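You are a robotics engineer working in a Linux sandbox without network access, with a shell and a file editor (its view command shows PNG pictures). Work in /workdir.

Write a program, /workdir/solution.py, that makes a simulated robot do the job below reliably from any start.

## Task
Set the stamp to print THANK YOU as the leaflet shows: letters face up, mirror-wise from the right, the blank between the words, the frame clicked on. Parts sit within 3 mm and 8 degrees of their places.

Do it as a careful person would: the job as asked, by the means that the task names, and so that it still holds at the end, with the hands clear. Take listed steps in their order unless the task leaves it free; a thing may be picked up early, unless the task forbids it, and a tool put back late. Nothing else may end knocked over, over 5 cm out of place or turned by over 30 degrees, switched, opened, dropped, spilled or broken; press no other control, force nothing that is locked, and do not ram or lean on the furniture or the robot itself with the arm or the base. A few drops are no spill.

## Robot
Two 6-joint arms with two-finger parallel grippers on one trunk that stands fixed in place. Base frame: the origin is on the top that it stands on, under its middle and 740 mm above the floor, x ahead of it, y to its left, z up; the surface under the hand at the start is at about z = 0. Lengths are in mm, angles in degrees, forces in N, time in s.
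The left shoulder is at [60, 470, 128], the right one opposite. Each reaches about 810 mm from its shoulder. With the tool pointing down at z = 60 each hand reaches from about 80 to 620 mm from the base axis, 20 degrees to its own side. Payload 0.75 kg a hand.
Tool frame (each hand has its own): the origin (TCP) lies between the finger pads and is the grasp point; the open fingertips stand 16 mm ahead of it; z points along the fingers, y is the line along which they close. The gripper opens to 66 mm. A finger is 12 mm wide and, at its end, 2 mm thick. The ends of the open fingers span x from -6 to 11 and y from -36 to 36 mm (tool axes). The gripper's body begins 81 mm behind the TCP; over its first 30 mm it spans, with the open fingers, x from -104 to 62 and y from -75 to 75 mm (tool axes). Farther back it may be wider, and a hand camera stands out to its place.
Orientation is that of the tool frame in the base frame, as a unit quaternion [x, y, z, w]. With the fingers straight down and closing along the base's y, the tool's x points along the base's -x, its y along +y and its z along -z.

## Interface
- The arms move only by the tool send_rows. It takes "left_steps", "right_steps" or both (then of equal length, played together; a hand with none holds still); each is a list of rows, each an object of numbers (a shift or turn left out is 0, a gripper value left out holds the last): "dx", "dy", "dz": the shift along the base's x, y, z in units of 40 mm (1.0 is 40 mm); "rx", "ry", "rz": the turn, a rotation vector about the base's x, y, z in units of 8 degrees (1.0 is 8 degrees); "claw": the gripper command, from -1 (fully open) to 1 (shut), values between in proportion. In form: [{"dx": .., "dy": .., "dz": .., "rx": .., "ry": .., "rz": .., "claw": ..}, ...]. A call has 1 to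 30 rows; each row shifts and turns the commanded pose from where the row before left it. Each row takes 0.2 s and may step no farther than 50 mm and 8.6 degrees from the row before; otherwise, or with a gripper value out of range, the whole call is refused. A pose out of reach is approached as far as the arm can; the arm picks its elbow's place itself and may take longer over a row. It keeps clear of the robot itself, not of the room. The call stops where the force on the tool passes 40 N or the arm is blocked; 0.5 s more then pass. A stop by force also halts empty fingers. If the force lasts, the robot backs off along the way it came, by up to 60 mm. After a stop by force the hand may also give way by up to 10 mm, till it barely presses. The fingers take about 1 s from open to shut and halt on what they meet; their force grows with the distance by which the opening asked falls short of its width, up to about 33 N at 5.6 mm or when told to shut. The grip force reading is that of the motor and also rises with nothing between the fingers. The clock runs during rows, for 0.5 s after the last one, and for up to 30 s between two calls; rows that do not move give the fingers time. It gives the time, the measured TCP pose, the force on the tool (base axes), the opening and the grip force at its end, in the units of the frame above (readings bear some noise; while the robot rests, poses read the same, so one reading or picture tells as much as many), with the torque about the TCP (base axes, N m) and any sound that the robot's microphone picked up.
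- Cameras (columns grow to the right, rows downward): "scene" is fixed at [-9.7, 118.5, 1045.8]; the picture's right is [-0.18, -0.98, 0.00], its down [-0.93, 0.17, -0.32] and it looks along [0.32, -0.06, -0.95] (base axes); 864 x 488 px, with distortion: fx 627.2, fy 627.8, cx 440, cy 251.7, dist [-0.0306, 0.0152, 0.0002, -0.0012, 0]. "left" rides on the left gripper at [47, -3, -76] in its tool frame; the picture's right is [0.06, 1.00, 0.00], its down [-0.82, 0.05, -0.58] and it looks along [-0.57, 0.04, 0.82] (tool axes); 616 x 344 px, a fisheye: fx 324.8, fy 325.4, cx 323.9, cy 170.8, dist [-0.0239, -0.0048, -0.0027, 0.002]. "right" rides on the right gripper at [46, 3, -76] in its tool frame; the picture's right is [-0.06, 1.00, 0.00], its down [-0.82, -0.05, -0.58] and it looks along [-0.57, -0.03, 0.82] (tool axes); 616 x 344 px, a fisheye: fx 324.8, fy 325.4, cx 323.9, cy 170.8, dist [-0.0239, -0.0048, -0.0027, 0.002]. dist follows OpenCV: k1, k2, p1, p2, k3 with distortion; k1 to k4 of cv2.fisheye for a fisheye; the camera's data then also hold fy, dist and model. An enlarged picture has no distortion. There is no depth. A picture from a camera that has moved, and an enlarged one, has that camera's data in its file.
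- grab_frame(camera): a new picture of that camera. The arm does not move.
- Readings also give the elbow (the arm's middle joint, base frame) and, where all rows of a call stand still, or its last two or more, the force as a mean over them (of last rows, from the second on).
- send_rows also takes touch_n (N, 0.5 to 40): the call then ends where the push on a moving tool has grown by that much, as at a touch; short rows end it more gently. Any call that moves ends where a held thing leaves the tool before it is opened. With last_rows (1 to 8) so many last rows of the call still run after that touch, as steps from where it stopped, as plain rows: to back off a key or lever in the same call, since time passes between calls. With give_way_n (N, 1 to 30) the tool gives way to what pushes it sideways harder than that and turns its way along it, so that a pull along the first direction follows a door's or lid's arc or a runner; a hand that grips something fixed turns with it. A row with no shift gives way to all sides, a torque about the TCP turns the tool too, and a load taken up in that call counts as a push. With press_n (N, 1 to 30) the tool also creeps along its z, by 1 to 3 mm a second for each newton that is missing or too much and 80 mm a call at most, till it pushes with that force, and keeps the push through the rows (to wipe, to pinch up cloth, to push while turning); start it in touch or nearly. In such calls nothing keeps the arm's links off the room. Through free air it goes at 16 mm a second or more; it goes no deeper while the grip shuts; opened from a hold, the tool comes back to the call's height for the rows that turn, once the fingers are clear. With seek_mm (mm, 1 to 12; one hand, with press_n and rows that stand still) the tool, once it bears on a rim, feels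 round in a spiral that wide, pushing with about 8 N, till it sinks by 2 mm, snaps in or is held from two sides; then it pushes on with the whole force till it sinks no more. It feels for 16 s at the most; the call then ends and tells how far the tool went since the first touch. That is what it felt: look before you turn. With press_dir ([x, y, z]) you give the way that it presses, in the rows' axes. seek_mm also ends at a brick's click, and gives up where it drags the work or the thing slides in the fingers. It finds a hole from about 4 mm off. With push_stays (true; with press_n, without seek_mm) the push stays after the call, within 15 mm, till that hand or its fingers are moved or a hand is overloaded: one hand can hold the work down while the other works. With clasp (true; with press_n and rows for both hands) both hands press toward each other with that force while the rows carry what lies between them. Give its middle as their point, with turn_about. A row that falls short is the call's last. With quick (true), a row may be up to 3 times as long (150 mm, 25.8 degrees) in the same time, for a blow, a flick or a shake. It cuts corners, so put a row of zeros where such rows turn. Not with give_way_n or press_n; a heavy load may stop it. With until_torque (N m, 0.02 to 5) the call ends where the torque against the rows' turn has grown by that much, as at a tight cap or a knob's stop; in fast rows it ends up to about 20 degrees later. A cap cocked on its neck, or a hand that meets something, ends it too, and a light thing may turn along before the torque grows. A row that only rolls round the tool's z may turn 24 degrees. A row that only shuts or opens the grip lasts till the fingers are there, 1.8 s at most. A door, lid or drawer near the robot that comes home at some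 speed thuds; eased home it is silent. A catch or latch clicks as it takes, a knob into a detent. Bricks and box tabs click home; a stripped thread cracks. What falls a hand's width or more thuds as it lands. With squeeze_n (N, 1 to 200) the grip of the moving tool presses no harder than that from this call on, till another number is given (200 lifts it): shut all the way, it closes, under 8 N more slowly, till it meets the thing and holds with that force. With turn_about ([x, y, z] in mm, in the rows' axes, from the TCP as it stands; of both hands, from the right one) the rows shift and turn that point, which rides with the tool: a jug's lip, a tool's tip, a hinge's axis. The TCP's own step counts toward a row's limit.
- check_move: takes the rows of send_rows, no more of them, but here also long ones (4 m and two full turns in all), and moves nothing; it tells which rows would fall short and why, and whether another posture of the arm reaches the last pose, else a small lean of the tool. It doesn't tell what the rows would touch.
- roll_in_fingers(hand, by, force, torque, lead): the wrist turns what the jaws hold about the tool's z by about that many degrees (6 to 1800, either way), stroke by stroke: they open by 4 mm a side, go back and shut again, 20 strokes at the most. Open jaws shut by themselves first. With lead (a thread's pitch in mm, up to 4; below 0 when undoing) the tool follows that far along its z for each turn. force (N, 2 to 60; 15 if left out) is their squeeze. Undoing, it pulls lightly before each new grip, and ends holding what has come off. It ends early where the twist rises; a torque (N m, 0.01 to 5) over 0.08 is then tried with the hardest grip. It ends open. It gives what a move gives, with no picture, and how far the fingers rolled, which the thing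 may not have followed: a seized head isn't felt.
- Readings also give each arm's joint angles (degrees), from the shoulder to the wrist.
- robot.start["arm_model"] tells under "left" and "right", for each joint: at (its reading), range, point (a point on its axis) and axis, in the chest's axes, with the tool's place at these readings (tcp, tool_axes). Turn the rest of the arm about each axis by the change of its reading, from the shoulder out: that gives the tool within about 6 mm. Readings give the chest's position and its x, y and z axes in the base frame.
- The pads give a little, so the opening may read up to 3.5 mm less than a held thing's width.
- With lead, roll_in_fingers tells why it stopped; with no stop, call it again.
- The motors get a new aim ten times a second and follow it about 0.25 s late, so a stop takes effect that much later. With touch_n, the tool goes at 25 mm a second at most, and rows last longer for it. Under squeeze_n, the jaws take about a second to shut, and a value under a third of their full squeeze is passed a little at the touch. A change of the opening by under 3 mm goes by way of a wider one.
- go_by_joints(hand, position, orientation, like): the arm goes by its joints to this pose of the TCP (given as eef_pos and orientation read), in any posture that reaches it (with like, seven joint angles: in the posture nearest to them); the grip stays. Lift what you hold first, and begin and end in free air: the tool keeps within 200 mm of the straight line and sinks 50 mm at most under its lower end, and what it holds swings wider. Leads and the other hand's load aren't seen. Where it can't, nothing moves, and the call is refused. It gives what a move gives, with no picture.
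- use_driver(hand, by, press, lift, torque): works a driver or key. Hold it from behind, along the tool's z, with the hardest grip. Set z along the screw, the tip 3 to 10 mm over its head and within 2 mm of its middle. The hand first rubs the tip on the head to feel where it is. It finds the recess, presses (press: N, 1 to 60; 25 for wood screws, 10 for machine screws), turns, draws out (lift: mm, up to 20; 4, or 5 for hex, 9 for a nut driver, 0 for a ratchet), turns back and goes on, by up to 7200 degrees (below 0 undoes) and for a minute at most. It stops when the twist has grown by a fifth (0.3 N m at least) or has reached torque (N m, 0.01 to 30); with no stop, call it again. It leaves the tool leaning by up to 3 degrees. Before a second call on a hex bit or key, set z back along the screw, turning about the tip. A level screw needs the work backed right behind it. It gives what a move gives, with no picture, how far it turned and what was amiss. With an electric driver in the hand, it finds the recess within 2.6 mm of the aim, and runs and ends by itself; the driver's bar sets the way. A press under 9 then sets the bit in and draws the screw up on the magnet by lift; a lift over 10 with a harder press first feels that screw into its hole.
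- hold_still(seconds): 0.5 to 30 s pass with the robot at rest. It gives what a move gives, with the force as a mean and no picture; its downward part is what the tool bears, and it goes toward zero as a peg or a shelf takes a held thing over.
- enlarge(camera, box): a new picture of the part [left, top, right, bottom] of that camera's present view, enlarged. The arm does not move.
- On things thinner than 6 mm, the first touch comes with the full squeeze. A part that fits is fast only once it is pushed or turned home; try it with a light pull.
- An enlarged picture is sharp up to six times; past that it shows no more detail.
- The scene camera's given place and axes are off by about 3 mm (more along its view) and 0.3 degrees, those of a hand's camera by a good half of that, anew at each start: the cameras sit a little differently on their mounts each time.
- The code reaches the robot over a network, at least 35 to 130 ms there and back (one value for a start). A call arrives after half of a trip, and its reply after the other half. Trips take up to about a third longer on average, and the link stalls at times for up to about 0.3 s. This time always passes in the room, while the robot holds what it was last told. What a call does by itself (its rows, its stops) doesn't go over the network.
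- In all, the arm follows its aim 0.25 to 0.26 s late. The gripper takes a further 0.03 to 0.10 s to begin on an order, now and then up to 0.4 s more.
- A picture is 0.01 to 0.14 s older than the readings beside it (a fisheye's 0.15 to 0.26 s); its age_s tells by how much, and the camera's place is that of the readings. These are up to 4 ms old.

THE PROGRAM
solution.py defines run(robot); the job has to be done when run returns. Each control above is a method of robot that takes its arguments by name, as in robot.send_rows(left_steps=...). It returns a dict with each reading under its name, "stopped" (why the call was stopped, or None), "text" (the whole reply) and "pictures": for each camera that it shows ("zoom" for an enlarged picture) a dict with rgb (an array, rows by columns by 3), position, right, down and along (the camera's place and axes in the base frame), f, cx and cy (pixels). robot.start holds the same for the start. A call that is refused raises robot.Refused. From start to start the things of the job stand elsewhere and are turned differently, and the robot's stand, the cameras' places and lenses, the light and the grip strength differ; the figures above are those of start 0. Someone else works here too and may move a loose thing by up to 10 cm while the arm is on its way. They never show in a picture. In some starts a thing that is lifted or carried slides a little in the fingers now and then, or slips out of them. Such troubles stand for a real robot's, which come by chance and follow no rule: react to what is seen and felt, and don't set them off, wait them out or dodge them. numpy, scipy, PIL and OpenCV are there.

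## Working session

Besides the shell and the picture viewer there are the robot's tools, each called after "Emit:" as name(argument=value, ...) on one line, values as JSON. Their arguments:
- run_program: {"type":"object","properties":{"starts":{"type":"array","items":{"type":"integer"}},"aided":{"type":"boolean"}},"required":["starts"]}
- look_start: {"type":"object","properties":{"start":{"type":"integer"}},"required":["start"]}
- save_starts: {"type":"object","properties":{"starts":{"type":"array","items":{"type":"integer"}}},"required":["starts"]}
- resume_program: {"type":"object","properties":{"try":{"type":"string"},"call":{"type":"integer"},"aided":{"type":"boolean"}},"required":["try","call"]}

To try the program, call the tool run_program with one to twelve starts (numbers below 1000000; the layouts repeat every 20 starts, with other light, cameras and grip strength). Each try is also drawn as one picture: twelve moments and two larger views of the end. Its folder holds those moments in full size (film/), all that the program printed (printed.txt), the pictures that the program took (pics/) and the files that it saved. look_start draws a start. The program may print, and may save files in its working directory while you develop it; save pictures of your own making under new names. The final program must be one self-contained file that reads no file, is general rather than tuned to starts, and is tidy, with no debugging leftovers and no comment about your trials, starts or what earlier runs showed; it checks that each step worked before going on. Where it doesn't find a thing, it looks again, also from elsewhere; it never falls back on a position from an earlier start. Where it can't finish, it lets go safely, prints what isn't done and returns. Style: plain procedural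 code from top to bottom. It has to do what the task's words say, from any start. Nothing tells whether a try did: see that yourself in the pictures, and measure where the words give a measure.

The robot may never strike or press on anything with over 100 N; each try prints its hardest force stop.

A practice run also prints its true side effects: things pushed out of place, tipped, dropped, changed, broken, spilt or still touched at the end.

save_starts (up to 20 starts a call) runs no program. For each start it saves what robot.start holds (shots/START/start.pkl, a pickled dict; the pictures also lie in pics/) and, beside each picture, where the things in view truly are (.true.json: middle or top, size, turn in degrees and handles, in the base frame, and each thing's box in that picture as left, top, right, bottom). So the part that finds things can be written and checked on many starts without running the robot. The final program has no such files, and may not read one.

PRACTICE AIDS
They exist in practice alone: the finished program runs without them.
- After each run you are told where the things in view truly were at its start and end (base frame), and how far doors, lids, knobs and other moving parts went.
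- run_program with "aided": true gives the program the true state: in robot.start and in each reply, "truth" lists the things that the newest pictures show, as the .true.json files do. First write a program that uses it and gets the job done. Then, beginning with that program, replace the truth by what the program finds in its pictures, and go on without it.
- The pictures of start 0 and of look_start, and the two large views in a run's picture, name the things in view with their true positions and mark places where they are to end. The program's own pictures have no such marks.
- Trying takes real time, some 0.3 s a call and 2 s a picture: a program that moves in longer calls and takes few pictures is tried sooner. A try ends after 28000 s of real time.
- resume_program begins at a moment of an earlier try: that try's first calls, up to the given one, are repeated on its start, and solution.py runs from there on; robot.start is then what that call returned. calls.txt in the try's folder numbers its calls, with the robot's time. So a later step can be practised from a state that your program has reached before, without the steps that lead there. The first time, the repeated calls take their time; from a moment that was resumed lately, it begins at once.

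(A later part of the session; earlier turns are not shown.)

View /workdir/v/m67.png

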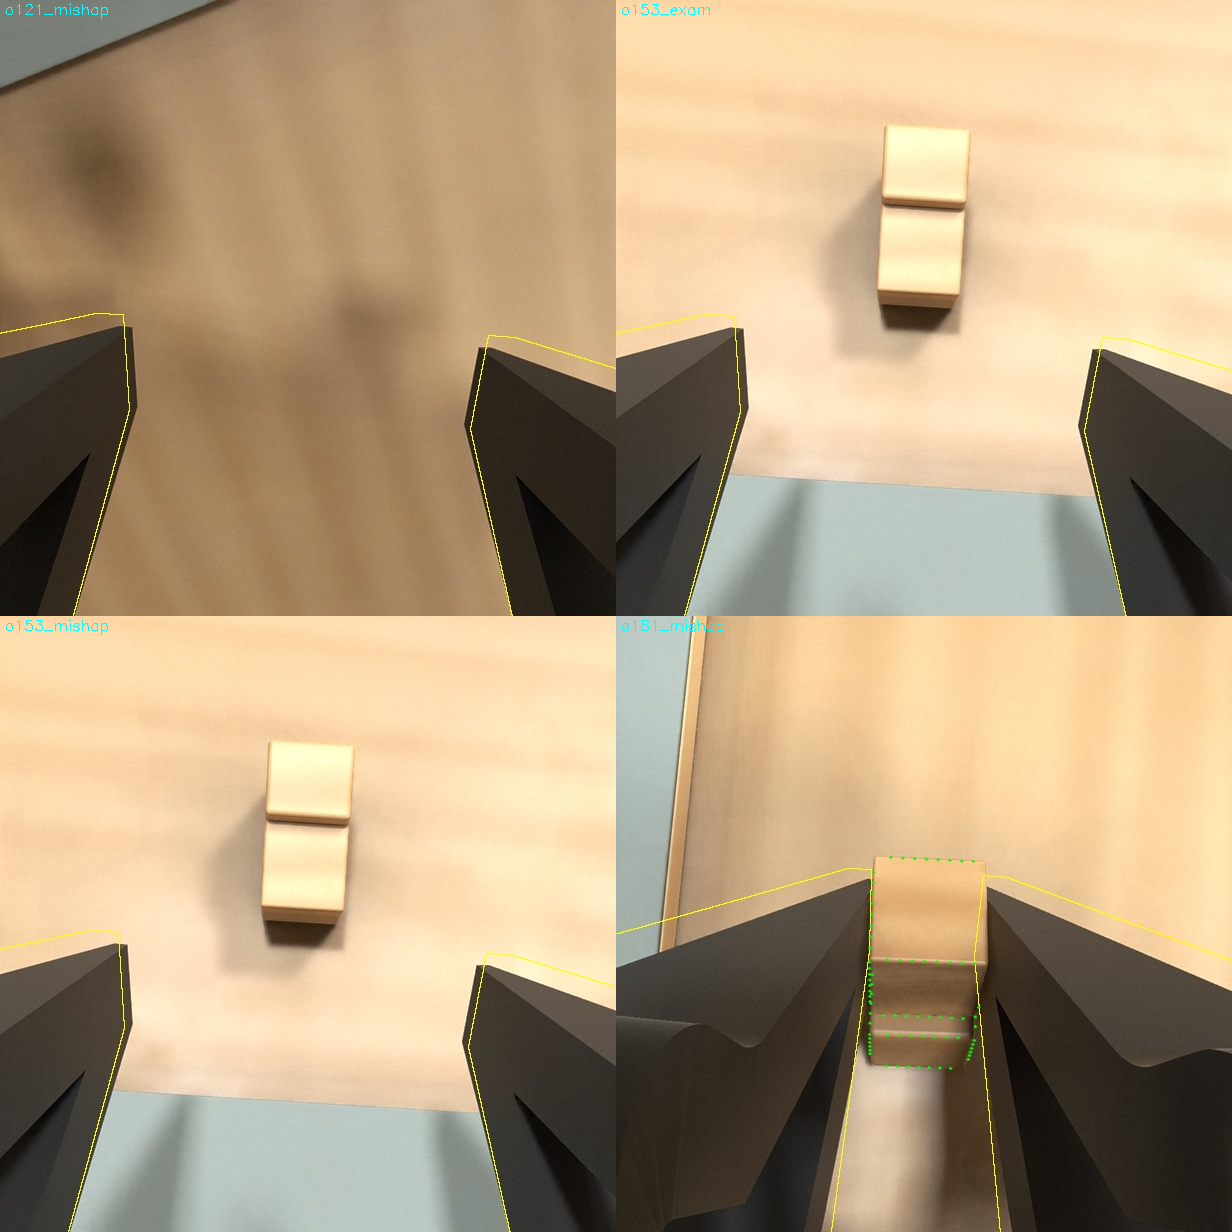

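```bash
cd /workdir; cat dev/lib.py; cat dev/src/30_vision.py
```

```text
import sys; sys.path.insert(0,'/workdir/dev')
from core import *
import pickle,json,glob,time
exec(open('/workdir/dev/devlib.py').read().split('class Recorder')[0]); exec('def overlay'+open('/workdir/dev/devlib.py').read().split('def overlay')[1].split('def grip')[0])
def undist_scene(p):
    K=np.array([[p['f'],0,p['cx']],[0,p['fy'],p['cy']],[0,0,1]]); K2=K.copy(); K2[1,1]=p['f']
    q=dict(p); q['rgb']=cv2.undistort(p['rgb'],K,np.array(p['dist']),None,K2); return q
def truths(s):
    T={}
    for f in sorted(glob.glob(f'/workdir/shots/{s%20}/pics/*.true.json')):
        d=json.load(open(f)); d=d if isinstance(d,list) else d.get('things',d)
        for t in d: T[t['name']]=t
    return T
def pic(p):
    p=dict(p); p['rgb']=cv2.imdecode(p['rgb'],1); return p
def wrap(a,m=360): return (a+m/2)%m-m/2
class Fake:
    """scene camera from the tiles of run 005"""
    def __init__(s,n):
        s.start=pickle.load(open(f'/workdir/shots/{n}/start.pkl','rb')); s.truth,am,log=pickle.load(open(f'/workdir/runs/005_start{n}/log.pkl','rb'))
        s.full=undist_scene([e[3] for e in log if e[0]=='pic' and e[2]=='full'][0]); s.tiles=[e[3] for e in log if e[0]=='pic' and e[2]=='tile']; s.n=0
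    def enlarge(s,camera,box):
        s.n+=1; p=s.full; w=max(box[2]-box[0],(box[3]-box[1])*16/9); k=864/w; c=np.array([box[0]+box[2],box[1]+box[3]])/2
        q=dict(p,f=p['f']*k,cx=431.5+(p['cx']-c[0])*k,cy=242.5+(p['cy']-c[1])*k); im=np.zeros((486,864,3),np.uint8)
        for t in [p]+s.tiles:
            z=q['f']/t['f']; src=t['rgb'] if z>.8 else cv2.GaussianBlur(t['rgb'],(0,0),.4/z)
            M=np.float32([[z,0,q['cx']-z*t['cx']],[0,z,q['cy']-z*t['cy']]]); m=np.zeros(src.shape[:2],np.uint8); m[2:-2,2:-2]=1
            m=cv2.warpAffine(m,M,(864,486),flags=0)>0; im[m]=cv2.warpAffine(src,M,(864,486),flags=cv2.INTER_CUBIC)[m]
        q['rgb']=im; return dict(pictures=dict(zoom=q))
def views(*runs,kind=None):
    out=[]
    for run in runs:
        for d in pickle.load(open(f'/workdir/runs/{run}/views.pkl','rb')):
            if kind is None or d['kind'] in kind: out.append(Record(**d))
    return out
def view_of(d):
    return Record(camera=d.camera,image=cv2.imdecode(d.png,1).astype(np.float32),blurred={},maps={},focal=d.focal,centre=d.centre,masked=cv2.imdecode(d.mask,0),covers=[])
R10=('010_start0','010_start1','010_start3','010_start6')
import functools
@functools.cache
def runlog(run): return pickle.load(open(f'/workdir/runs/{run}/log.pkl','rb'))
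def state(run,n):
    """the job at the last step that began at or before call n"""
    st,log,states=runlog(run); return pickle.loads([s for k,s in states if k<=n][-1] if states[0][0]<=n else states[0][1])
class One:
    def __init__(s,run,n): s.start,log,_=runlog(run); s.r=log[n-1][2]
    def enlarge(s,**k): return dict(s.r,pictures=dict(zoom=pic(s.r['pictures']['zoom'])))
def hand_at(run,n,job):
    st,log,_=runlog(run); hand=log[n-1][1]['camera']; arm=[a for a in job.arms if a.hand==hand][0]

    take_reading(arm,[r for name,kw,r in log[:n] if hand+'_eef_pos' in r][-1]); job.robot=One(run,n)
    return arm,hand_view(job,arm,[tool_pose(arm)[:3,3]])
def fake(n):
    """scene camera from run 005 (int) or from the first survey of a traced run"""
    if isinstance(n,int):
        r=Fake(n); r.truths=truths(n); return r
    st,log,states=runlog(n); r=Fake.__new__(Fake); r.start=st; r.n=0
    P=[pic(x['pictures']['zoom']) for name,kw,x in log[:states[0][0] or states[1][0]] if name=='enlarge' and kw['camera']=='scene']
    r.full=P[0]; r.tiles=sorted(P[1:],key=lambda p:p['f']); r.truths=truths(int(n.split('start')[1])); return r
def fake_job(n):
    r=fake(n); arms=[make_arm(r.start,h) for h in('left','right')]
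    for a in arms: a.joints=posture(a,raised(home(a),6))
    return Record(robot=r,arms=arms,scene=make_view(r.start['pictures']['scene']),levelling=np.eye(4),board=None,leaflet=None,holder=None,frame=None,blocks=[],seated=(),unsearched=[],phantoms=[],failures=[],last_seen=None,busy=None,last_holder=None,last_frame=None)
class Stop(Exception): pass
class Replayer:
    def __init__(s,run,first,last): s.start,s.log,_=runlog(run); s.n=first; s.last=last; s.Refused=Stop
    def __getattr__(s,name):
        def call(**kw):
            if s.n>=s.last: raise Stop()
            nm,k,r=s.log[s.n]; s.n+=1; assert nm==name,(nm,name,s.n)
            return dict(r,pictures={c:pic(p) for c,p in r['pictures'].items()})
        return call
def rerun(run,n,mod=None):
    """run the step that holds call n again on the recorded replies"""
    import core; mod=mod or core
    st,log,states=runlog(run); k,s=[(k,s) for k,s in states if k<n][-1]; job=pickle.loads(s)
    job.robot=Replayer(run,k,n); job.scene=make_view(st['pictures']['scene']); rerun.job=job
    try: mod.next_step(job)
    except (Stop,mod.Mishap) as e: return job,e
    return job,None
def draw(view,items,size=500):
    im=view.image.astype(np.uint8).copy(); im[view.masked>0]//=2
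    im=(255*(im/255)**.7).astype(np.uint8)
    for part,T in items:
        P,px,n,w=visible_edges(view,part,T); k=in_sight(view,P); px,n=px[k],n[k]
        if not len(px): continue
        sc=pixels_per_mm(view,P[k].mean(0)); off,cl=nearest_edges(view,px,n,max(1,.15*sc),sc); fo=cl*np.exp(-.5*(off/max(1,.15*sc))**2)
        for u,q,l in zip(px,fo,cl): cv2.circle(im,(int(u[0]*16),int(u[1]*16)),24,(0,255,0) if q>.6 else (0,0,255) if l<.6 else (255,0,0),-1,cv2.LINE_AA,4)
    return cv2.resize(im,(size,size*im.shape[0]//im.shape[1]),interpolation=cv2.INTER_AREA)
def sheet(ims,cols,name='a'):
    ims=list(ims); ims+=[ims[0]*0]*(-len(ims)%cols); cv2.imwrite(f'/workdir/v/{name}.png',np.vstack([np.hstack(ims[i:i+cols]) for i in range(0,len(ims),cols)])[:,:,::-1])
# ---------------------------------------------------------------- fitting shapes to pictures

# How far a fit may shift along and turn about the base's x, y and z.
FREE = 10, 10, 10, 5, 5, 10
RESTING = 10, 10, .02, .02, .02, 10
LOOSE = 10, 10, 5, 20, 20, 20
PADDING = 130


def make_view(picture):
    axes = np.array([picture["right"], picture["down"], picture["along"]]).T
    return Record(camera=pose(picture["position"], Rotation.from_matrix(axes).as_matrix()),
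                  image=picture["rgb"].astype(np.float32), blurred={}, maps={},
                  focal=picture["f"], centre=np.array([picture["cx"], picture["cy"]]),
                  masked=np.zeros(picture["rgb"].shape[:2], np.uint8), covers=[])


def altered(view, **changes):
    return Record(**{**vars(view), **changes})


def project(view, points):
    local = (np.asarray(points) - view.camera[:3, 3]) @ view.camera[:3, :3]
    return view.focal * local[..., :2] / np.maximum(local[..., 2:], 1) + view.centre


def back_project(view, pixel, z):
    ray = view.camera[:3, :3] @ np.r_[(pixel - view.centre) / view.focal, 1]
    return view.camera[:3, 3] + ray * (z - view.camera[2, 3]) / ray[2]


def pixels_per_mm(view, point):
    return view.focal / max(1, (point - view.camera[:3, 3]) @ view.camera[:3, 2])


def in_picture(view, pixels):
    return ((pixels > 3) & (pixels < np.array(view.masked.shape[::-1]) - 4)).all(1)


def in_sight(view, points):
    """Which points lie in the picture, clear of the fingers and of the parts that cover them."""
    pixels = project(view, points)
    seen = in_picture(view, pixels)
    seen[seen] = view.masked[tuple(pixels[seen].astype(int).T[::-1])] == 0
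    for part, T in view.covers:
        seen &= ~hidden(part, apply(inv(T), points), apply(inv(T), view.camera[:3, 3]))
    return seen


def masking(view, solids):
    """The view with these convex solids, each given by its corners, left out."""
    masked = view.masked.copy()
    for points in solids:
        ahead = apply(inv(view.camera), points)[:, 2] > 20
        if ahead.any():
            outline = cv2.convexHull(project(view, points[ahead]).astype(np.int32))
            cv2.fillConvexPoly(masked, outline, 1)
            cv2.polylines(masked, [outline], True, 1, 3)
    return altered(view, masked=masked, maps={}, covers=[])


def solids_of(part, T):
    """The part's boxes in short pieces, so that those behind the camera can be left out."""
    return [apply(T, corners((x0, *low[1:]), (x1, *high[1:])))
            for low, high in part.boxes for x0, x1 in pairwise(np.linspace(low[0], high[0], 9))]


def hidden(part, points, eye):
    rays = eye - points + 1e-9
    behind = np.zeros(len(points), bool)
    for low, high in part.boxes:
        a, b = (low - points) / rays, (high - points) / rays
        behind |= np.maximum(np.minimum(a, b).max(1), 0) < np.minimum(np.maximum(a, b).min(1), 1)
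    return behind


def visible_edges(view, part, T):
    """Where the part's edges should show: points, pixels, normals in the picture and weights."""
    eye = apply(inv(T), view.camera[:3, 3])
    place, along, face1, face2, radius, weight = np.split(part.edges, [3, 6, 9, 12, 13], axis=1)
    sight = (eye - place) / norm(eye - place, axis=1, keepdims=True)
    facing = np.sort([(face1 * sight).sum(1), (face2 * sight).sum(1)], axis=0)
    side = np.cross(along, sight)
    side *= np.sign((side * (face1 + face2)).sum(1, keepdims=True)) / (norm(side, axis=1, keepdims=True) + 1e-9)
    crease = facing[0] > .03
    local = place + radius * np.where(crease[:, None], (face1 + face2) * .707, side)
    keep = (facing[1] > .03) & ~(crease & (facing[0] < .12)) & ~hidden(part, local, eye)
    points = apply(T, local[keep])
    pixels = project(view, points)
    tangent = project(view, points + .1 * along[keep] @ T[:3, :3].T) - pixels
    normals = tangent[:, ::-1] * [1, -1] / (norm(tangent, axis=1, keepdims=True) + 1e-9)
    return points, pixels, normals, weight[keep, 0]


def sample(image, pixels):
    pixels = pixels.astype(np.float32)
    return cv2.remap(image, pixels[..., 0], pixels[..., 1], cv2.INTER_LINEAR, borderMode=cv2.BORDER_REPLICATE)


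def stress_colour(change):
    grey = change.mean(-1, keepdims=True)
    return (grey + 2 * (change - grey)) / np.sqrt(3)


def nearest_edges(view, pixels, normals, spread, scale):
    """For each pixel, how far along its normal the likeliest edge lies, and how distinct that is."""
    step = max(.7, spread / 4)
    reach = int(np.ceil(2.5 * spread / step))
    level = round(2 * np.log2(step)) if step > 1.2 else 0
    if level not in view.blurred:
        view.blurred[level] = cv2.GaussianBlur(view.image, (0, 0), .55 * 2 ** (level / 2)) if level else view.image
    offsets = np.arange(-reach - 1, reach + 2) * step
    line = pixels[:, None] + normals[:, None] * offsets[:, None]
    aside = normals[:, None, ::-1] * [1, -1] * scale
    colours = np.mean([sample(view.blurred[level], line + k * aside) for k in (-.5, -.25, 0, .25, .5)], axis=0)
    slope = norm(stress_colour(colours[:, 2:] - colours[:, :-2]), axis=2) / (colours.mean((1, 2))[:, None] + 25)
    clarity = slope ** 2 / (slope ** 2 + .05 ** 2)
    before, middle, after = slope[:, :-2], slope[:, 1:-1], slope[:, 2:]
    offsets = offsets[2:-2]
    appeal = clarity[:, 1:-1] * middle ** .25 * (middle >= before) * (middle > after)
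    appeal *= np.exp(-.5 * (offsets / spread) ** 2)
    best = np.arange(len(pixels)), appeal.argmax(1)
    bend = np.minimum(before[best] - 2 * middle[best] + after[best], -1e-6)
    fraction = np.clip(.5 * (before[best] - after[best]) / bend, -.5, .5)
    return offsets[best[1]] + step * fraction, clarity[:, 1:-1][best] * (appeal[best] > 0)


def fit(view, part, start, slack=FREE, first_spread=1.5):
    """Move a pose till the part's edges lie on the picture's. The score is the share of edges found."""
    T, prior = start, np.diag(1 / np.square(slack, dtype=float))
    eye, axes = view.camera[:3, 3], view.camera[:3, :3]
    for spread in np.geomspace(first_spread, .15, 7):
        points, pixels, normals, weights = visible_edges(view, part, T)
        seen = in_sight(view, points)
        if seen.sum() < 15:
            return Record(pose=start, score=0, share=0, evidence=0)
        points, pixels, normals, weights = points[seen], pixels[seen], normals[seen], weights[seen]
        scale = pixels_per_mm(view, points.mean(0))
        spread = max(1, spread * scale)
        offsets, clarity = nearest_edges(view, pixels, normals, spread, scale)
        local = (points - eye) @ axes
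        pull = np.c_[normals, -(normals * local[:, :2]).sum(1) / local[:, 2]] * view.focal / local[:, 2:] @ axes.T
        slopes = np.c_[pull, np.radians(np.cross(points - T[:3, 3], pull))]
        back, errors = difference(start, T), offsets
        for width in spread * np.array([1, 1, .5, .5, .5]):
            trust = weights * clarity / (1 + (errors / width) ** 2) ** 2 / (2 * spread ** 2)
            step = np.linalg.solve(slopes.T * trust @ slopes + prior, slopes.T @ (trust * offsets) + prior @ back)
            errors = offsets - slopes @ step
        T = moved(T, step)
    found = clarity * np.exp(-.5 * (errors / max(1, .15 * scale)) ** 2)
    return Record(pose=T, score=found @ weights / weights.sum(), share=seen.mean(), evidence=(found - .4) @ weights)


def edge_maps(view, zoom):
    """For each of twelve directions, how much each pixel of the shrunk picture looks like such an edge."""
    if zoom not in view.maps:
        small = cv2.resize(view.image, None, fx=zoom, fy=zoom, interpolation=cv2.INTER_AREA)
        small = cv2.GaussianBlur(small, (0, 0), .6)
        light = cv2.blur(small.mean(2), (7, 7))[..., None] + 25
        dx, dy = (stress_colour(cv2.Sobel(small, -1, *order) / 4 / light) for order in ((1, 0), (0, 1)))
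        power = (dx * dx + dy * dy).sum(2)
        strength = power / (power + .08 ** 2) * (cv2.dilate(cv2.resize(view.masked, small.shape[1::-1]), None) == 0)
        double = np.arctan2(2 * (dx * dy).sum(2), (dx * dx - dy * dy).sum(2))
        maps = [cv2.GaussianBlur(strength * (np.cos(off) + np.cos(2 * off)) / 2, (0, 0), .7)
                for off in (double - k * np.pi / 6 for k in range(12))]
        view.maps[zoom] = np.pad(np.float32(maps), ((0, 0), (PADDING, PADDING), (PADDING, PADDING)))
    return view.maps[zoom]


def slide_search(view, part, guesses, reach, detail=1.6, peaks=1):
    """Slide each guess up to reach mm over the picture, seen at detail px a mm; gives (score, pose), best first."""
    points = np.vstack([apply(T, part.edges[::9, :3]) for T in guesses[::len(guesses) // 12 + 1]])
    middle = np.average(points, axis=0, weights=in_picture(view, project(view, points)) + 1e-3)
    scale = pixels_per_mm(view, middle)
    zoom = 2 ** (np.clip(round(3 * np.log2(detail / scale)), -15, 0) / 3)
    margin = min(int(reach * zoom * scale) + 2, PADDING // 2)
    windows = sliding_window_view(edge_maps(view, zoom), (2 * margin + 1,) * 2, axis=(1, 2))
    sparse = Record(edges=part.edges[::len(part.edges) // 400 + 1], boxes=part.boxes)
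    found = []
    for T in guesses:
        _, pixels, normals, weights = visible_edges(view, sparse, T)
        cells = np.round((pixels + .5) * zoom - .5).astype(int) + PADDING - margin
        near = ((cells >= 0) & (cells < windows.shape[2:0:-1])).all(1)
        if near.sum() < 15:
            continue
        directions = np.round(np.arctan2(normals[near, 1], normals[near, 0]) * 12 / np.pi).astype(int) % 12
        scores = np.tensordot(np.float32(weights[near] / weights.sum()),
                              windows[directions, cells[near, 1], cells[near, 0]], 1)
        for _ in range(peaks):
            _, score, _, cell = cv2.minMaxLoc(scores)
            place = back_project(view, project(view, middle) + (np.array(cell) - margin) / zoom, middle[2])
            found.append((score, pose(place - middle) @ T))
            cv2.circle(scores, cell, 6, -1, -1)
    return sorted(found, key=lambda hit: -hit[0])


def merit(found):
    return found.score * min(1, .5 + found.share)


def locate(view, part, guesses, reach, slack=FREE, tries=4, peaks=1, detail=1.6):
    """The best fit of the part near any of the guesses."""
    starts = slide_search(view, part, guesses, reach, detail, peaks)[:tries]
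    fits = [fit(view, part, T, slack, 2.4 / detail) for _, T in starts]
    return max(fits, key=merit, default=Record(pose=guesses[0], score=0, share=0, evidence=0))


@cache
def stencil_of(letter, yaw):
    """The letter, dark on light, at five pixels a mm."""
    outlines = [np.int32(16 * (20 * (line @ turn(yaw * EZ)[:2, :2].T) + 117.5)) for line in GLYPHS[letter]]
    fine = cv2.fillPoly(np.ones((236, 236), np.float32), outlines, 0, 8, 4)
    return cv2.resize(fine, (59, 59), interpolation=cv2.INTER_AREA)


def read_letter(view, T):
    """The letter on a block at this pose, the pose with that letter's "up", and how clear the reading is."""
    sight = apply(inv(T), view.camera[:3, 3]) - LETTER_HEIGHT * EZ
    sight /= norm(sight)
    x, y = np.meshgrid(*[np.arange(-37, 38) / 5] * 2)
    face = apply(T, np.dstack([x, y, np.full(x.shape, LETTER_HEIGHT)]))
    if sight[2] < .25 or in_sight(view, face[10:-10:5, 10:-10:5].reshape(-1, 3)).mean() < .9:
        return None, T, 0
    sharpness = pixels_per_mm(view, T[:3, 3]) * sight[2]
    patch = sample(view.image, project(view, face))[..., 0]
    dark, light = np.percentile(patch[16:-16, 16:-16], (8, 92))
    if dark > np.interp(sharpness, (2, 4), (.72, .55)) * light:
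        return "blank", T, min(1, sharpness / 3)
    patch = np.minimum(patch, np.percentile(patch[16:-16, 16:-16], 65) if sharpness > 2.5 else 255).astype(np.float32)
    ranking = []
    for letter, yaw in product(GLYPHS, range(0, 360, 90 if T[2, 2] > .9 else 180)):
        stencil = cv2.GaussianBlur(stencil_of(letter, yaw), (0, 0), .8 + 3 / sharpness)
        ranking.append((cv2.matchTemplate(patch, stencil, cv2.TM_CCOEFF_NORMED).max(), letter, yaw))
    likeness, letter, yaw = max(ranking)
    rival = max(other for other, name, _ in ranking if name != letter)
    clarity = float(np.clip(min((likeness - .5) / .3, (likeness - rival) / .08, sharpness / 1.5), 0, 1))
    return (letter, T @ spin(yaw * EZ), clarity) if clarity > .15 else (None, T, 0)
```

```bash
cd /workdir; cat dev/src/50_survey.py; sed -n 170,200p runs/016_start67/calls.txt | cut -c1-260
```

```text
# ---------------------------------------------------------------- finding the things

LEAFLET_AREA = (400, -300), (700, 300)
BLOCK_COUNT = len(WORD) + len(SPARES)


def headings(place, rest, yaws):
    return [pose(place) @ spin(yaw * EZ) @ rest for yaw in yaws]


def turned(T, yaws):
    return [moved(T, np.r_[0, 0, 0, yaw * EZ]) for yaw in yaws]


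def middle_of(T):
    return apply(T, BLOCK_MIDDLE)


def resting_poses(place):
    """The ways in which a block can rest on a place, leaving out those that look alike."""
    return [T for tilt, stop in ((0 * EX, 180), (90 * EY, 360), (101 * EX, 360))
            for T in headings(place, lying_on(0, spin(tilt) @ pose(-BLOCK_MIDDLE)), range(0, stop, 15))]


def any_poses(middle):
    """Poses of a block, turned every way about its middle."""
    tilts = [(0, 0), (180, 0)] + list(product(range(26, 180, 32), range(0, 180, 45))) + [(90, 0)]
    return [T for tilt, roll in tilts
            for T in headings(middle, spin(tilt * EY) @ spin(roll * EZ) @ pose(-BLOCK_MIDDLE), range(0, 360, 20))]


def contrasts(view, part, T):
    """How well each pair of points across a large part's border suits it in colour: -1 to 1, and 0 if unseen."""
    inside, outside = apply(T, part.border.inside), apply(T, part.border.outside)
    levels = np.log(sample(view.image, project(view, [inside, outside])) + 10) @ part.border.tone
    seen, eye = in_sight(view, inside) & in_sight(view, outside), apply(inv(T), view.camera[:3, 3])
    seen &= ~hidden(part, part.border.inside, eye) & ~hidden(part, part.border.outside, eye)
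    return np.tanh((levels[0] - levels[1] - part.border.least) / .15) * seen


def stands_out(view, part, T):
    return contrasts(view, part, T).mean()


def search(view, part, rest, detail, places, yaws=range(0, 360, 5)):
    """The best fit of a large part that rests near any of the places."""
    def best(hits, count):
        return [T for _, T in sorted(hits, key=lambda hit: -hit[0] - .2 * stands_out(view, part, hit[1]))[:count]]

    hits = [hit for place in places for hit in slide_search(view, part, headings(place, rest, yaws), 65, detail)[:4]]
    for count, spacing, zoom in ((50, 1.5, 1), (16, .7, 2)):
        hits = [hit for T in best(hits, count) for hit in
                slide_search(view, part, turned(T, spacing * np.arange(-2, 3)), 8 / zoom / detail, zoom * detail)[:1]]
    fits = [fit(view, part, T, RESTING, 1.2 / detail) for T in best(hits, 8)]
    return max(fits, key=lambda found: merit(found) + .5 * stands_out(view, part, found.pose),
               default=Record(pose=rest, score=0, share=0, evidence=0))


def refine(view, part, T, reach, slack=FREE, yaws=(0,)):
    """Fit a large part near a pose, from several heights and once more from the best fit."""
    guesses = [raised(guess, height) for guess in turned(T, yaws) for height in (-reach / 2, 0, reach / 2)]
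    found = locate(view, part, guesses, reach, slack, 5, 1, min(1.6, 12 / reach))
    rolled = [found.pose @ spin(roll * EX) for roll in (-2.5, 0, 2.5)]
    return max([found] + [fit(view, part, start, slack) for start in rolled], key=merit)


def true_ends(view, part, found, slack=FREE):
    """The holder also fits when it is slid along by whole pockets; its ends and letters tell where it truly is."""
    def support(rival):
        return rival.evidence + 4 * np.maximum(contrasts(view, part, rival.pose), 0).sum()

    rivals = [fit(view, part, found.pose @ pose(count * PITCH * EX), (2, 2, 2, 1, 1, 1), .8) for count in range(-4, 5)]
    best = max(rivals, key=support)
    return found if best is rivals[4] else fit(view, part, best.pose, slack)


def colours_at(view, points):
    """Red, green and blue at those of the points that are in sight."""
    return sample(view.image, project(view, points)[None])[0][in_sight(view, points)].T


def woodiness(view, T):
    """The share of a block that looks warm in colour, less the share that looks cool; the type is just dark."""
    red, green, blue = colours_at(view, apply(T, BLOCK_INSIDE))
    warm, cool = (red > 1.05 * green) & (red > 1.12 * blue), (red < 1.02 * green) & (green > 40)
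    return (warm.sum() - cool.sum()) / max(len(red), 12)


def is_label(view, holder, T):
    """In warm light the holder's label can pass for a block; a true block is still warmer in colour."""
    label, middle = apply(holder, LABEL_MARGINS), middle_of(T)
    gap = norm(project(view, label) - project(view, middle), axis=1).min() / pixels_per_mm(view, middle)
    paper, wood = (np.log((red + 10) / (blue + 10))
                   for red, _, blue in (colours_at(view, label), colours_at(view, apply(T, BLOCK_INSIDE))))
    return gap < 12 and len(paper) > 11 and len(wood) > 0 and np.percentile(wood, 70) < np.median(paper) + .17


def gap_in_view(view, A, B):
    """How far apart two blocks seem in a picture, in mm."""
    return norm(project(view, middle_of(A)) - project(view, middle_of(B))) / pixels_per_mm(view, middle_of(A))


def worth(found):
    """Of two fits of a block, the one that explains more of the picture is the likelier."""
    return merit(found) + .003 * (found.evidence - 30)


def polish(view, part, T, slack):
    """Fit a block; where its height is free, from several depths along the line of sight."""
    sight = middle_of(T) - view.camera[:3, 3]
    starts = [pose(share * sight) @ T for share in ((0,) if slack is RESTING else (0, -.05, .05))]
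    return max((fit(view, part, start, slack) for start in starts), key=worth)


def identify(view, starts, slack):
    """Fit a block from some guesses and read its letter."""
    readings = []
    for found in sorted((fit(view, block_shape(None), T, slack, 2) for T in starts), key=worth)[-3:]:
        name, T, clarity = read_letter(view, found.pose)
        plain = None
        if clarity < .3 or name == "blank":
            plain = polish(view, block_shape("blank"), found.pose, slack)
            found = max(polish(view, block_shape(None), found.pose, slack), plain, key=worth)
            name, T, clarity = read_letter(view, found.pose)
        if clarity >= .3 and name != "blank":
            found = polish(view, block_shape(name), T, slack)
            name, T, clarity = read_letter(view, found.pose)
        if name == "blank" and found is not plain:
            clarity *= .3
        score = worth(found) + .12 * clarity * (name != "blank") + .04 * T[2, 2]
        readings.append(Record(pose=T, name=name, clarity=clarity, score=score, share=found.share, checked=False))
    return max(readings, key=lambda block: block.score)


def find_blocks(view, guesses, reach, slack, least=.68):
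    """The blocks near these groups of guessed poses that fit with at least some score."""
    hits = [hit for group in guesses for hit in slide_search(view, block_shape(None), group, reach, 1.1, 2)]
    heaps, blocks = [], []
    for score, T in sorted((hit for hit in hits if hit[0] > .2), key=lambda hit: -hit[0])[:800]:
        heap = next((heap for heap in heaps if gap_in_view(view, heap[0], T) < 10), None)
        if heap is not None:
            heap.append(T)
        elif score > .26 and woodiness(view, T) > .2:
            heaps.append([T])
    for heap in heaps:
        if all(gap_in_view(view, block.pose, heap[0]) > 14 for block in blocks if block.score > .8):
            standing = [T for T in heap[5:] if T[2, 2] > .9]
            blocks.append(identify(view, heap[:5] + standing[:2], slack))
    return distinct(view, [block for block in blocks if block.score > least and woodiness(view, block.pose) > .55])


def distinct(view, blocks):
    kept = []
    for block in sorted(blocks, key=lambda block: -block.score * (1 + block.share)):
        if all(gap_in_view(view, other.pose, block.pose) > 12 for other in kept):
            kept.append(block)
    return kept


def hide_behind_parts(job, view):
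    """Leave out of a block's fit what the larger things and the seated letters cover."""
    view.covers = [(part, T) for part, T in known_parts(job) if all(T is not block.pose for block in job.blocks)]


def along_sight(view, point, rise):
    """The shift along the line of sight by which a point rises so much."""
    ray = point - view.camera[:3, 3]
    return pose(rise * ray / ray[2])


def beside(T, point):
    """How far a point lies beside the holder's body or the frame, at this pose."""
    return norm(np.maximum(abs(apply(inv(T), point)[:2]) - (104, 20), 0))


def blocks_in(job, view, thorough):
    """All loose blocks in a picture; a thorough search also takes in those that lie on the holder or the frame."""
    hide_behind_parts(job, view)
    places = np.array([place + surface(job, place) * EZ for place in grid(60)])
    pixels, edge = project(view, places), 35 * np.array([[pixels_per_mm(view, place)] for place in places])
    shown = ((pixels > -edge) & (pixels < view.masked.shape[::-1] + edge)).all(1) & (edge[:, 0] < 300)
    blocks = find_blocks(view, [resting_poses(place) for place in places[shown]], 33, RESTING)
    for block in blocks:
        middle = middle_of(block.pose)
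        gap = apply(block.pose, BLOCK_CORNERS)[:, 2].min() - surface(job, middle)
        block.pose = along_sight(view, middle, -gap) @ block.pose
    for T in (job.holder, job.frame and job.frame.pose):
        if T is not None:
            blocks = [block for block in blocks if beside(T, middle_of(block.pose)) > 2]
            tops = apply(T, [(x, 0, 12) for x in (-80, -27, 27, 80)])
            tops = tops[in_sight(view, tops + 20 * EZ) & thorough]
            blocks += find_blocks(view, [any_poses(top) for top in tops], 30, LOOSE)
    return loose_ones(job, view, blocks)


def loose_ones(job, view, blocks):
    """Leave out the fits that lie on a seated letter or on the holder's label."""
    return [block for block in blocks if job.holder is None or not is_label(view, job.holder, block.pose)
            and all(gap_in_view(view, job.holder @ seat(name), block.pose) > 9 for name in job.seated)]


def nearer_way_round(T, other):
    return min(T, T @ spin(180 * EZ), key=lambda way: norm(difference(way, other)[3:]))


def note_block(job, block):
    """Enter a block in the list, in place of what was known of it."""
    for old in list(job.blocks):
        near = norm(middle_of(old.pose) - middle_of(block.pose)) < 13
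        if near and old.clarity > block.clarity and angle(old.pose[:3, 2], block.pose[:3, 2]) < 25:
            block.name, block.clarity, block.pose = old.name, old.clarity, nearer_way_round(block.pose, old.pose)
        if near or (old.name == block.name and block.clarity > .8):
            job.blocks = [other for other in job.blocks if other is not old]
    job.blocks.append(block)


def scene_view(job, low, high):
    """An enlarged part of the scene camera's picture, with the arms masked."""
    size = np.array(job.scene.masked.shape[::-1])
    box = [int(value) for value in (*np.clip(low, 0, size - 40), *np.clip(high, 40, size))]
    view = make_view(job.robot.enlarge(camera="scene", box=box)["pictures"]["zoom"])
    view.camera = job.levelling @ view.camera
    return masking(view, [solid for arm in job.arms for solid in arm_solids(arm)])


def scene_closeup(job, part, T):
    pixels = project(job.scene, apply(T, part.edges[:, :3]))
    return scene_view(job, pixels.min(0) - 20, pixels.max(0) + 20)


def scene_tiles(job):
    """Enlarged pictures that cover the work area."""
    places = grid(30)
    places = places[in_sight(job.scene, places)]
    pixels, scale = project(job.scene, places), pixels_per_mm(job.scene, places.mean(0))
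    size = np.array(job.scene.masked.shape[::-1]) * max(scale / 2.1, 1 / 6)
    overlap = 40 * scale
    low, high = pixels.min(0) - overlap / 2, pixels.max(0) + overlap / 2
    counts = np.maximum(np.ceil((high - low - overlap) / (size - overlap)), 1).astype(int)
    for corner in product(*map(np.linspace, low, high - size, counts)):
        if (abs(pixels - corner - size / 2) < size / 2 - overlap / 2).all(1).any():
            yield scene_view(job, corner, corner + size)


def level_scene(job):
    """Find the board, and correct the scene camera's pose so that the board lies flat on the table."""
    whole, part = scene_view(job, (0, 0), job.scene.masked.shape[::-1]), board_shape()
    T = search(whole, part, pose(BOARD_HEIGHT * EZ), .15, grid(110), range(0, 180, 4)).pose
    T = max((T @ pose(x * EX) for x in sorted(range(-300, 301, 5), key=abs)), key=lambda T: stands_out(whole, part, T))
    view = scene_closeup(job, part, T)
    starts = [T @ pose((x, y, 0)) for x, y in product((-12, 0, 12), (-5, 0, 5))]
    found = max((fit(view, part, start, (8, 8, 8, .3, .3, 1), 5) for start in starts), key=merit)
    job.board = pose((*found.pose[:2, 3], BOARD_HEIGHT), turn(heading(found.pose) * EZ))
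    if found.score > .5:
        job.levelling = job.board @ inv(found.pose)


def find_leaflet(job, view):
    found = search(view, leaflet_shape(), spin(60 * EX), .15, grid(110, LEAFLET_AREA), range(-130, -49, 4))
    if merit(found) + .3 * stands_out(view, leaflet_shape(), found.pose) > .57:
        job.leaflet = found.pose


def settled(job, view, T, underside):
    """The pose, moved along the line of sight till the part rests on the ground or the battens, if they are near."""
    gap = min(point[2] - surface(job, point) for point in apply(T, underside))
    on_battens = (abs(abs(apply(inv(job.board), T[:3, 3])[:2]) - (0, 45)) < (40, 30)).all()
    if on_battens and underside is FRAME_CORNERS:
        gap -= BATTEN_HEIGHT
    return along_sight(view, T[:3, 3], -gap) @ T if abs(gap) < 10 else T


def find_large(job, view, part, heights, places, closeup, known):
    """The holder or the frame, looked for first where it was: its pose, or None."""
    for height in [None] * (known is not None) + heights:
        rough = known if height is None else search(view, part, pose(height * EZ), .3, places).pose
        close = closeup(part, rough)
        close.covers = [(frame_shape(), job.frame.pose)] if job.frame else []
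        found = true_ends(close, part, refine(close, part, rough, 12, yaws=(-2, 0, 2)))
        if height is None and found.score > .75 and found.share > .25:
            return found.pose
        if merit(found) > max(.68, .8 - .5 * stands_out(close, part, found.pose)):
            return found.pose
    return None


def frame_missing(job):
    return job.frame is None and "frame" not in job.seated


def find_frame_and_holder(job, view, places, closeup):
    """Look for whichever of the two is missing."""
    if frame_missing(job):
        T = find_large(job, view, frame_shape(), [20, 50], places, closeup, job.last_frame)
        job.frame = None if T is None else Record(name="frame", pose=settled(job, view, T, FRAME_CORNERS))
    if job.holder is None:
        T = find_large(job, view, holder_shape(job.seated), [HOLDER_HEIGHT + 7], places, closeup, job.last_holder)
        job.holder = None if T is None else settled(job, view, T, HOLDER_UNDERSIDE)


def survey(job, thorough):
    """Find the things with the scene camera, and list the places to look at with the hands, the likeliest first."""
    whole = scene_view(job, (0, 0), job.scene.masked.shape[::-1])
    if job.leaflet is None:
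        find_leaflet(job, whole)
    find_frame_and_holder(job, whole, grid(110), lambda part, T: scene_closeup(job, part, T))
    if len(job.seated) < len(WORD) and (job.holder is not None or not job.seated):
        blocks = [block for view in scene_tiles(job) for block in blocks_in(job, view, thorough)]
        for block in distinct(job.scene, blocks)[::-1]:
            if block.clarity > .8 or all(gap_in_view(whole, block.pose, T) > 8 for T in job.phantoms):
                note_block(job, block)
    places = grid(150)
    spots = places[:, None] + grid(30, ((-75, -75), (75, 75)))
    hide_behind_parts(job, whole)
    open_to_view = in_sight(whole, spots.reshape(-1, 3)).reshape(spots.shape[:2])
    promise = 400 * open_to_view.mean(1) if job.last_seen is None else norm(places - job.last_seen, axis=1)
    job.unsearched = list(places[np.argsort(promise)])
170 386.9 s enlarge
171 390.9 s enlarge
172 398.7 s send_rows
173 398.8 s enlarge
174 413.6 s send_rows
175 413.6 s enlarge
176 418.7 s send_rows
177 420.0 s send_rows
178 426.8 s send_rows
179 430.8 s send_rows
180 430.8 s enlarge
181 433.0 s send_rows
182 433.8 s send_rows
183 438.6 s send_rows
184 439.5 s go_by_joints
185 439.5 s enlarge
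186 439.6 s enlarge
187 440.1 s enlarge
188 441.4 s enlarge
189 443.3 s enlarge
190 446.2 s enlarge
191 448.1 s enlarge
192 448.8 s enlarge
193 450.8 s enlarge
194 454.6 s enlarge
195 458.8 s enlarge
196 460.4 s enlarge
197 461.5 s enlarge
198 465.6 s enlarge
199 469.5 s enlarge
200 477.5 s send_rows
```

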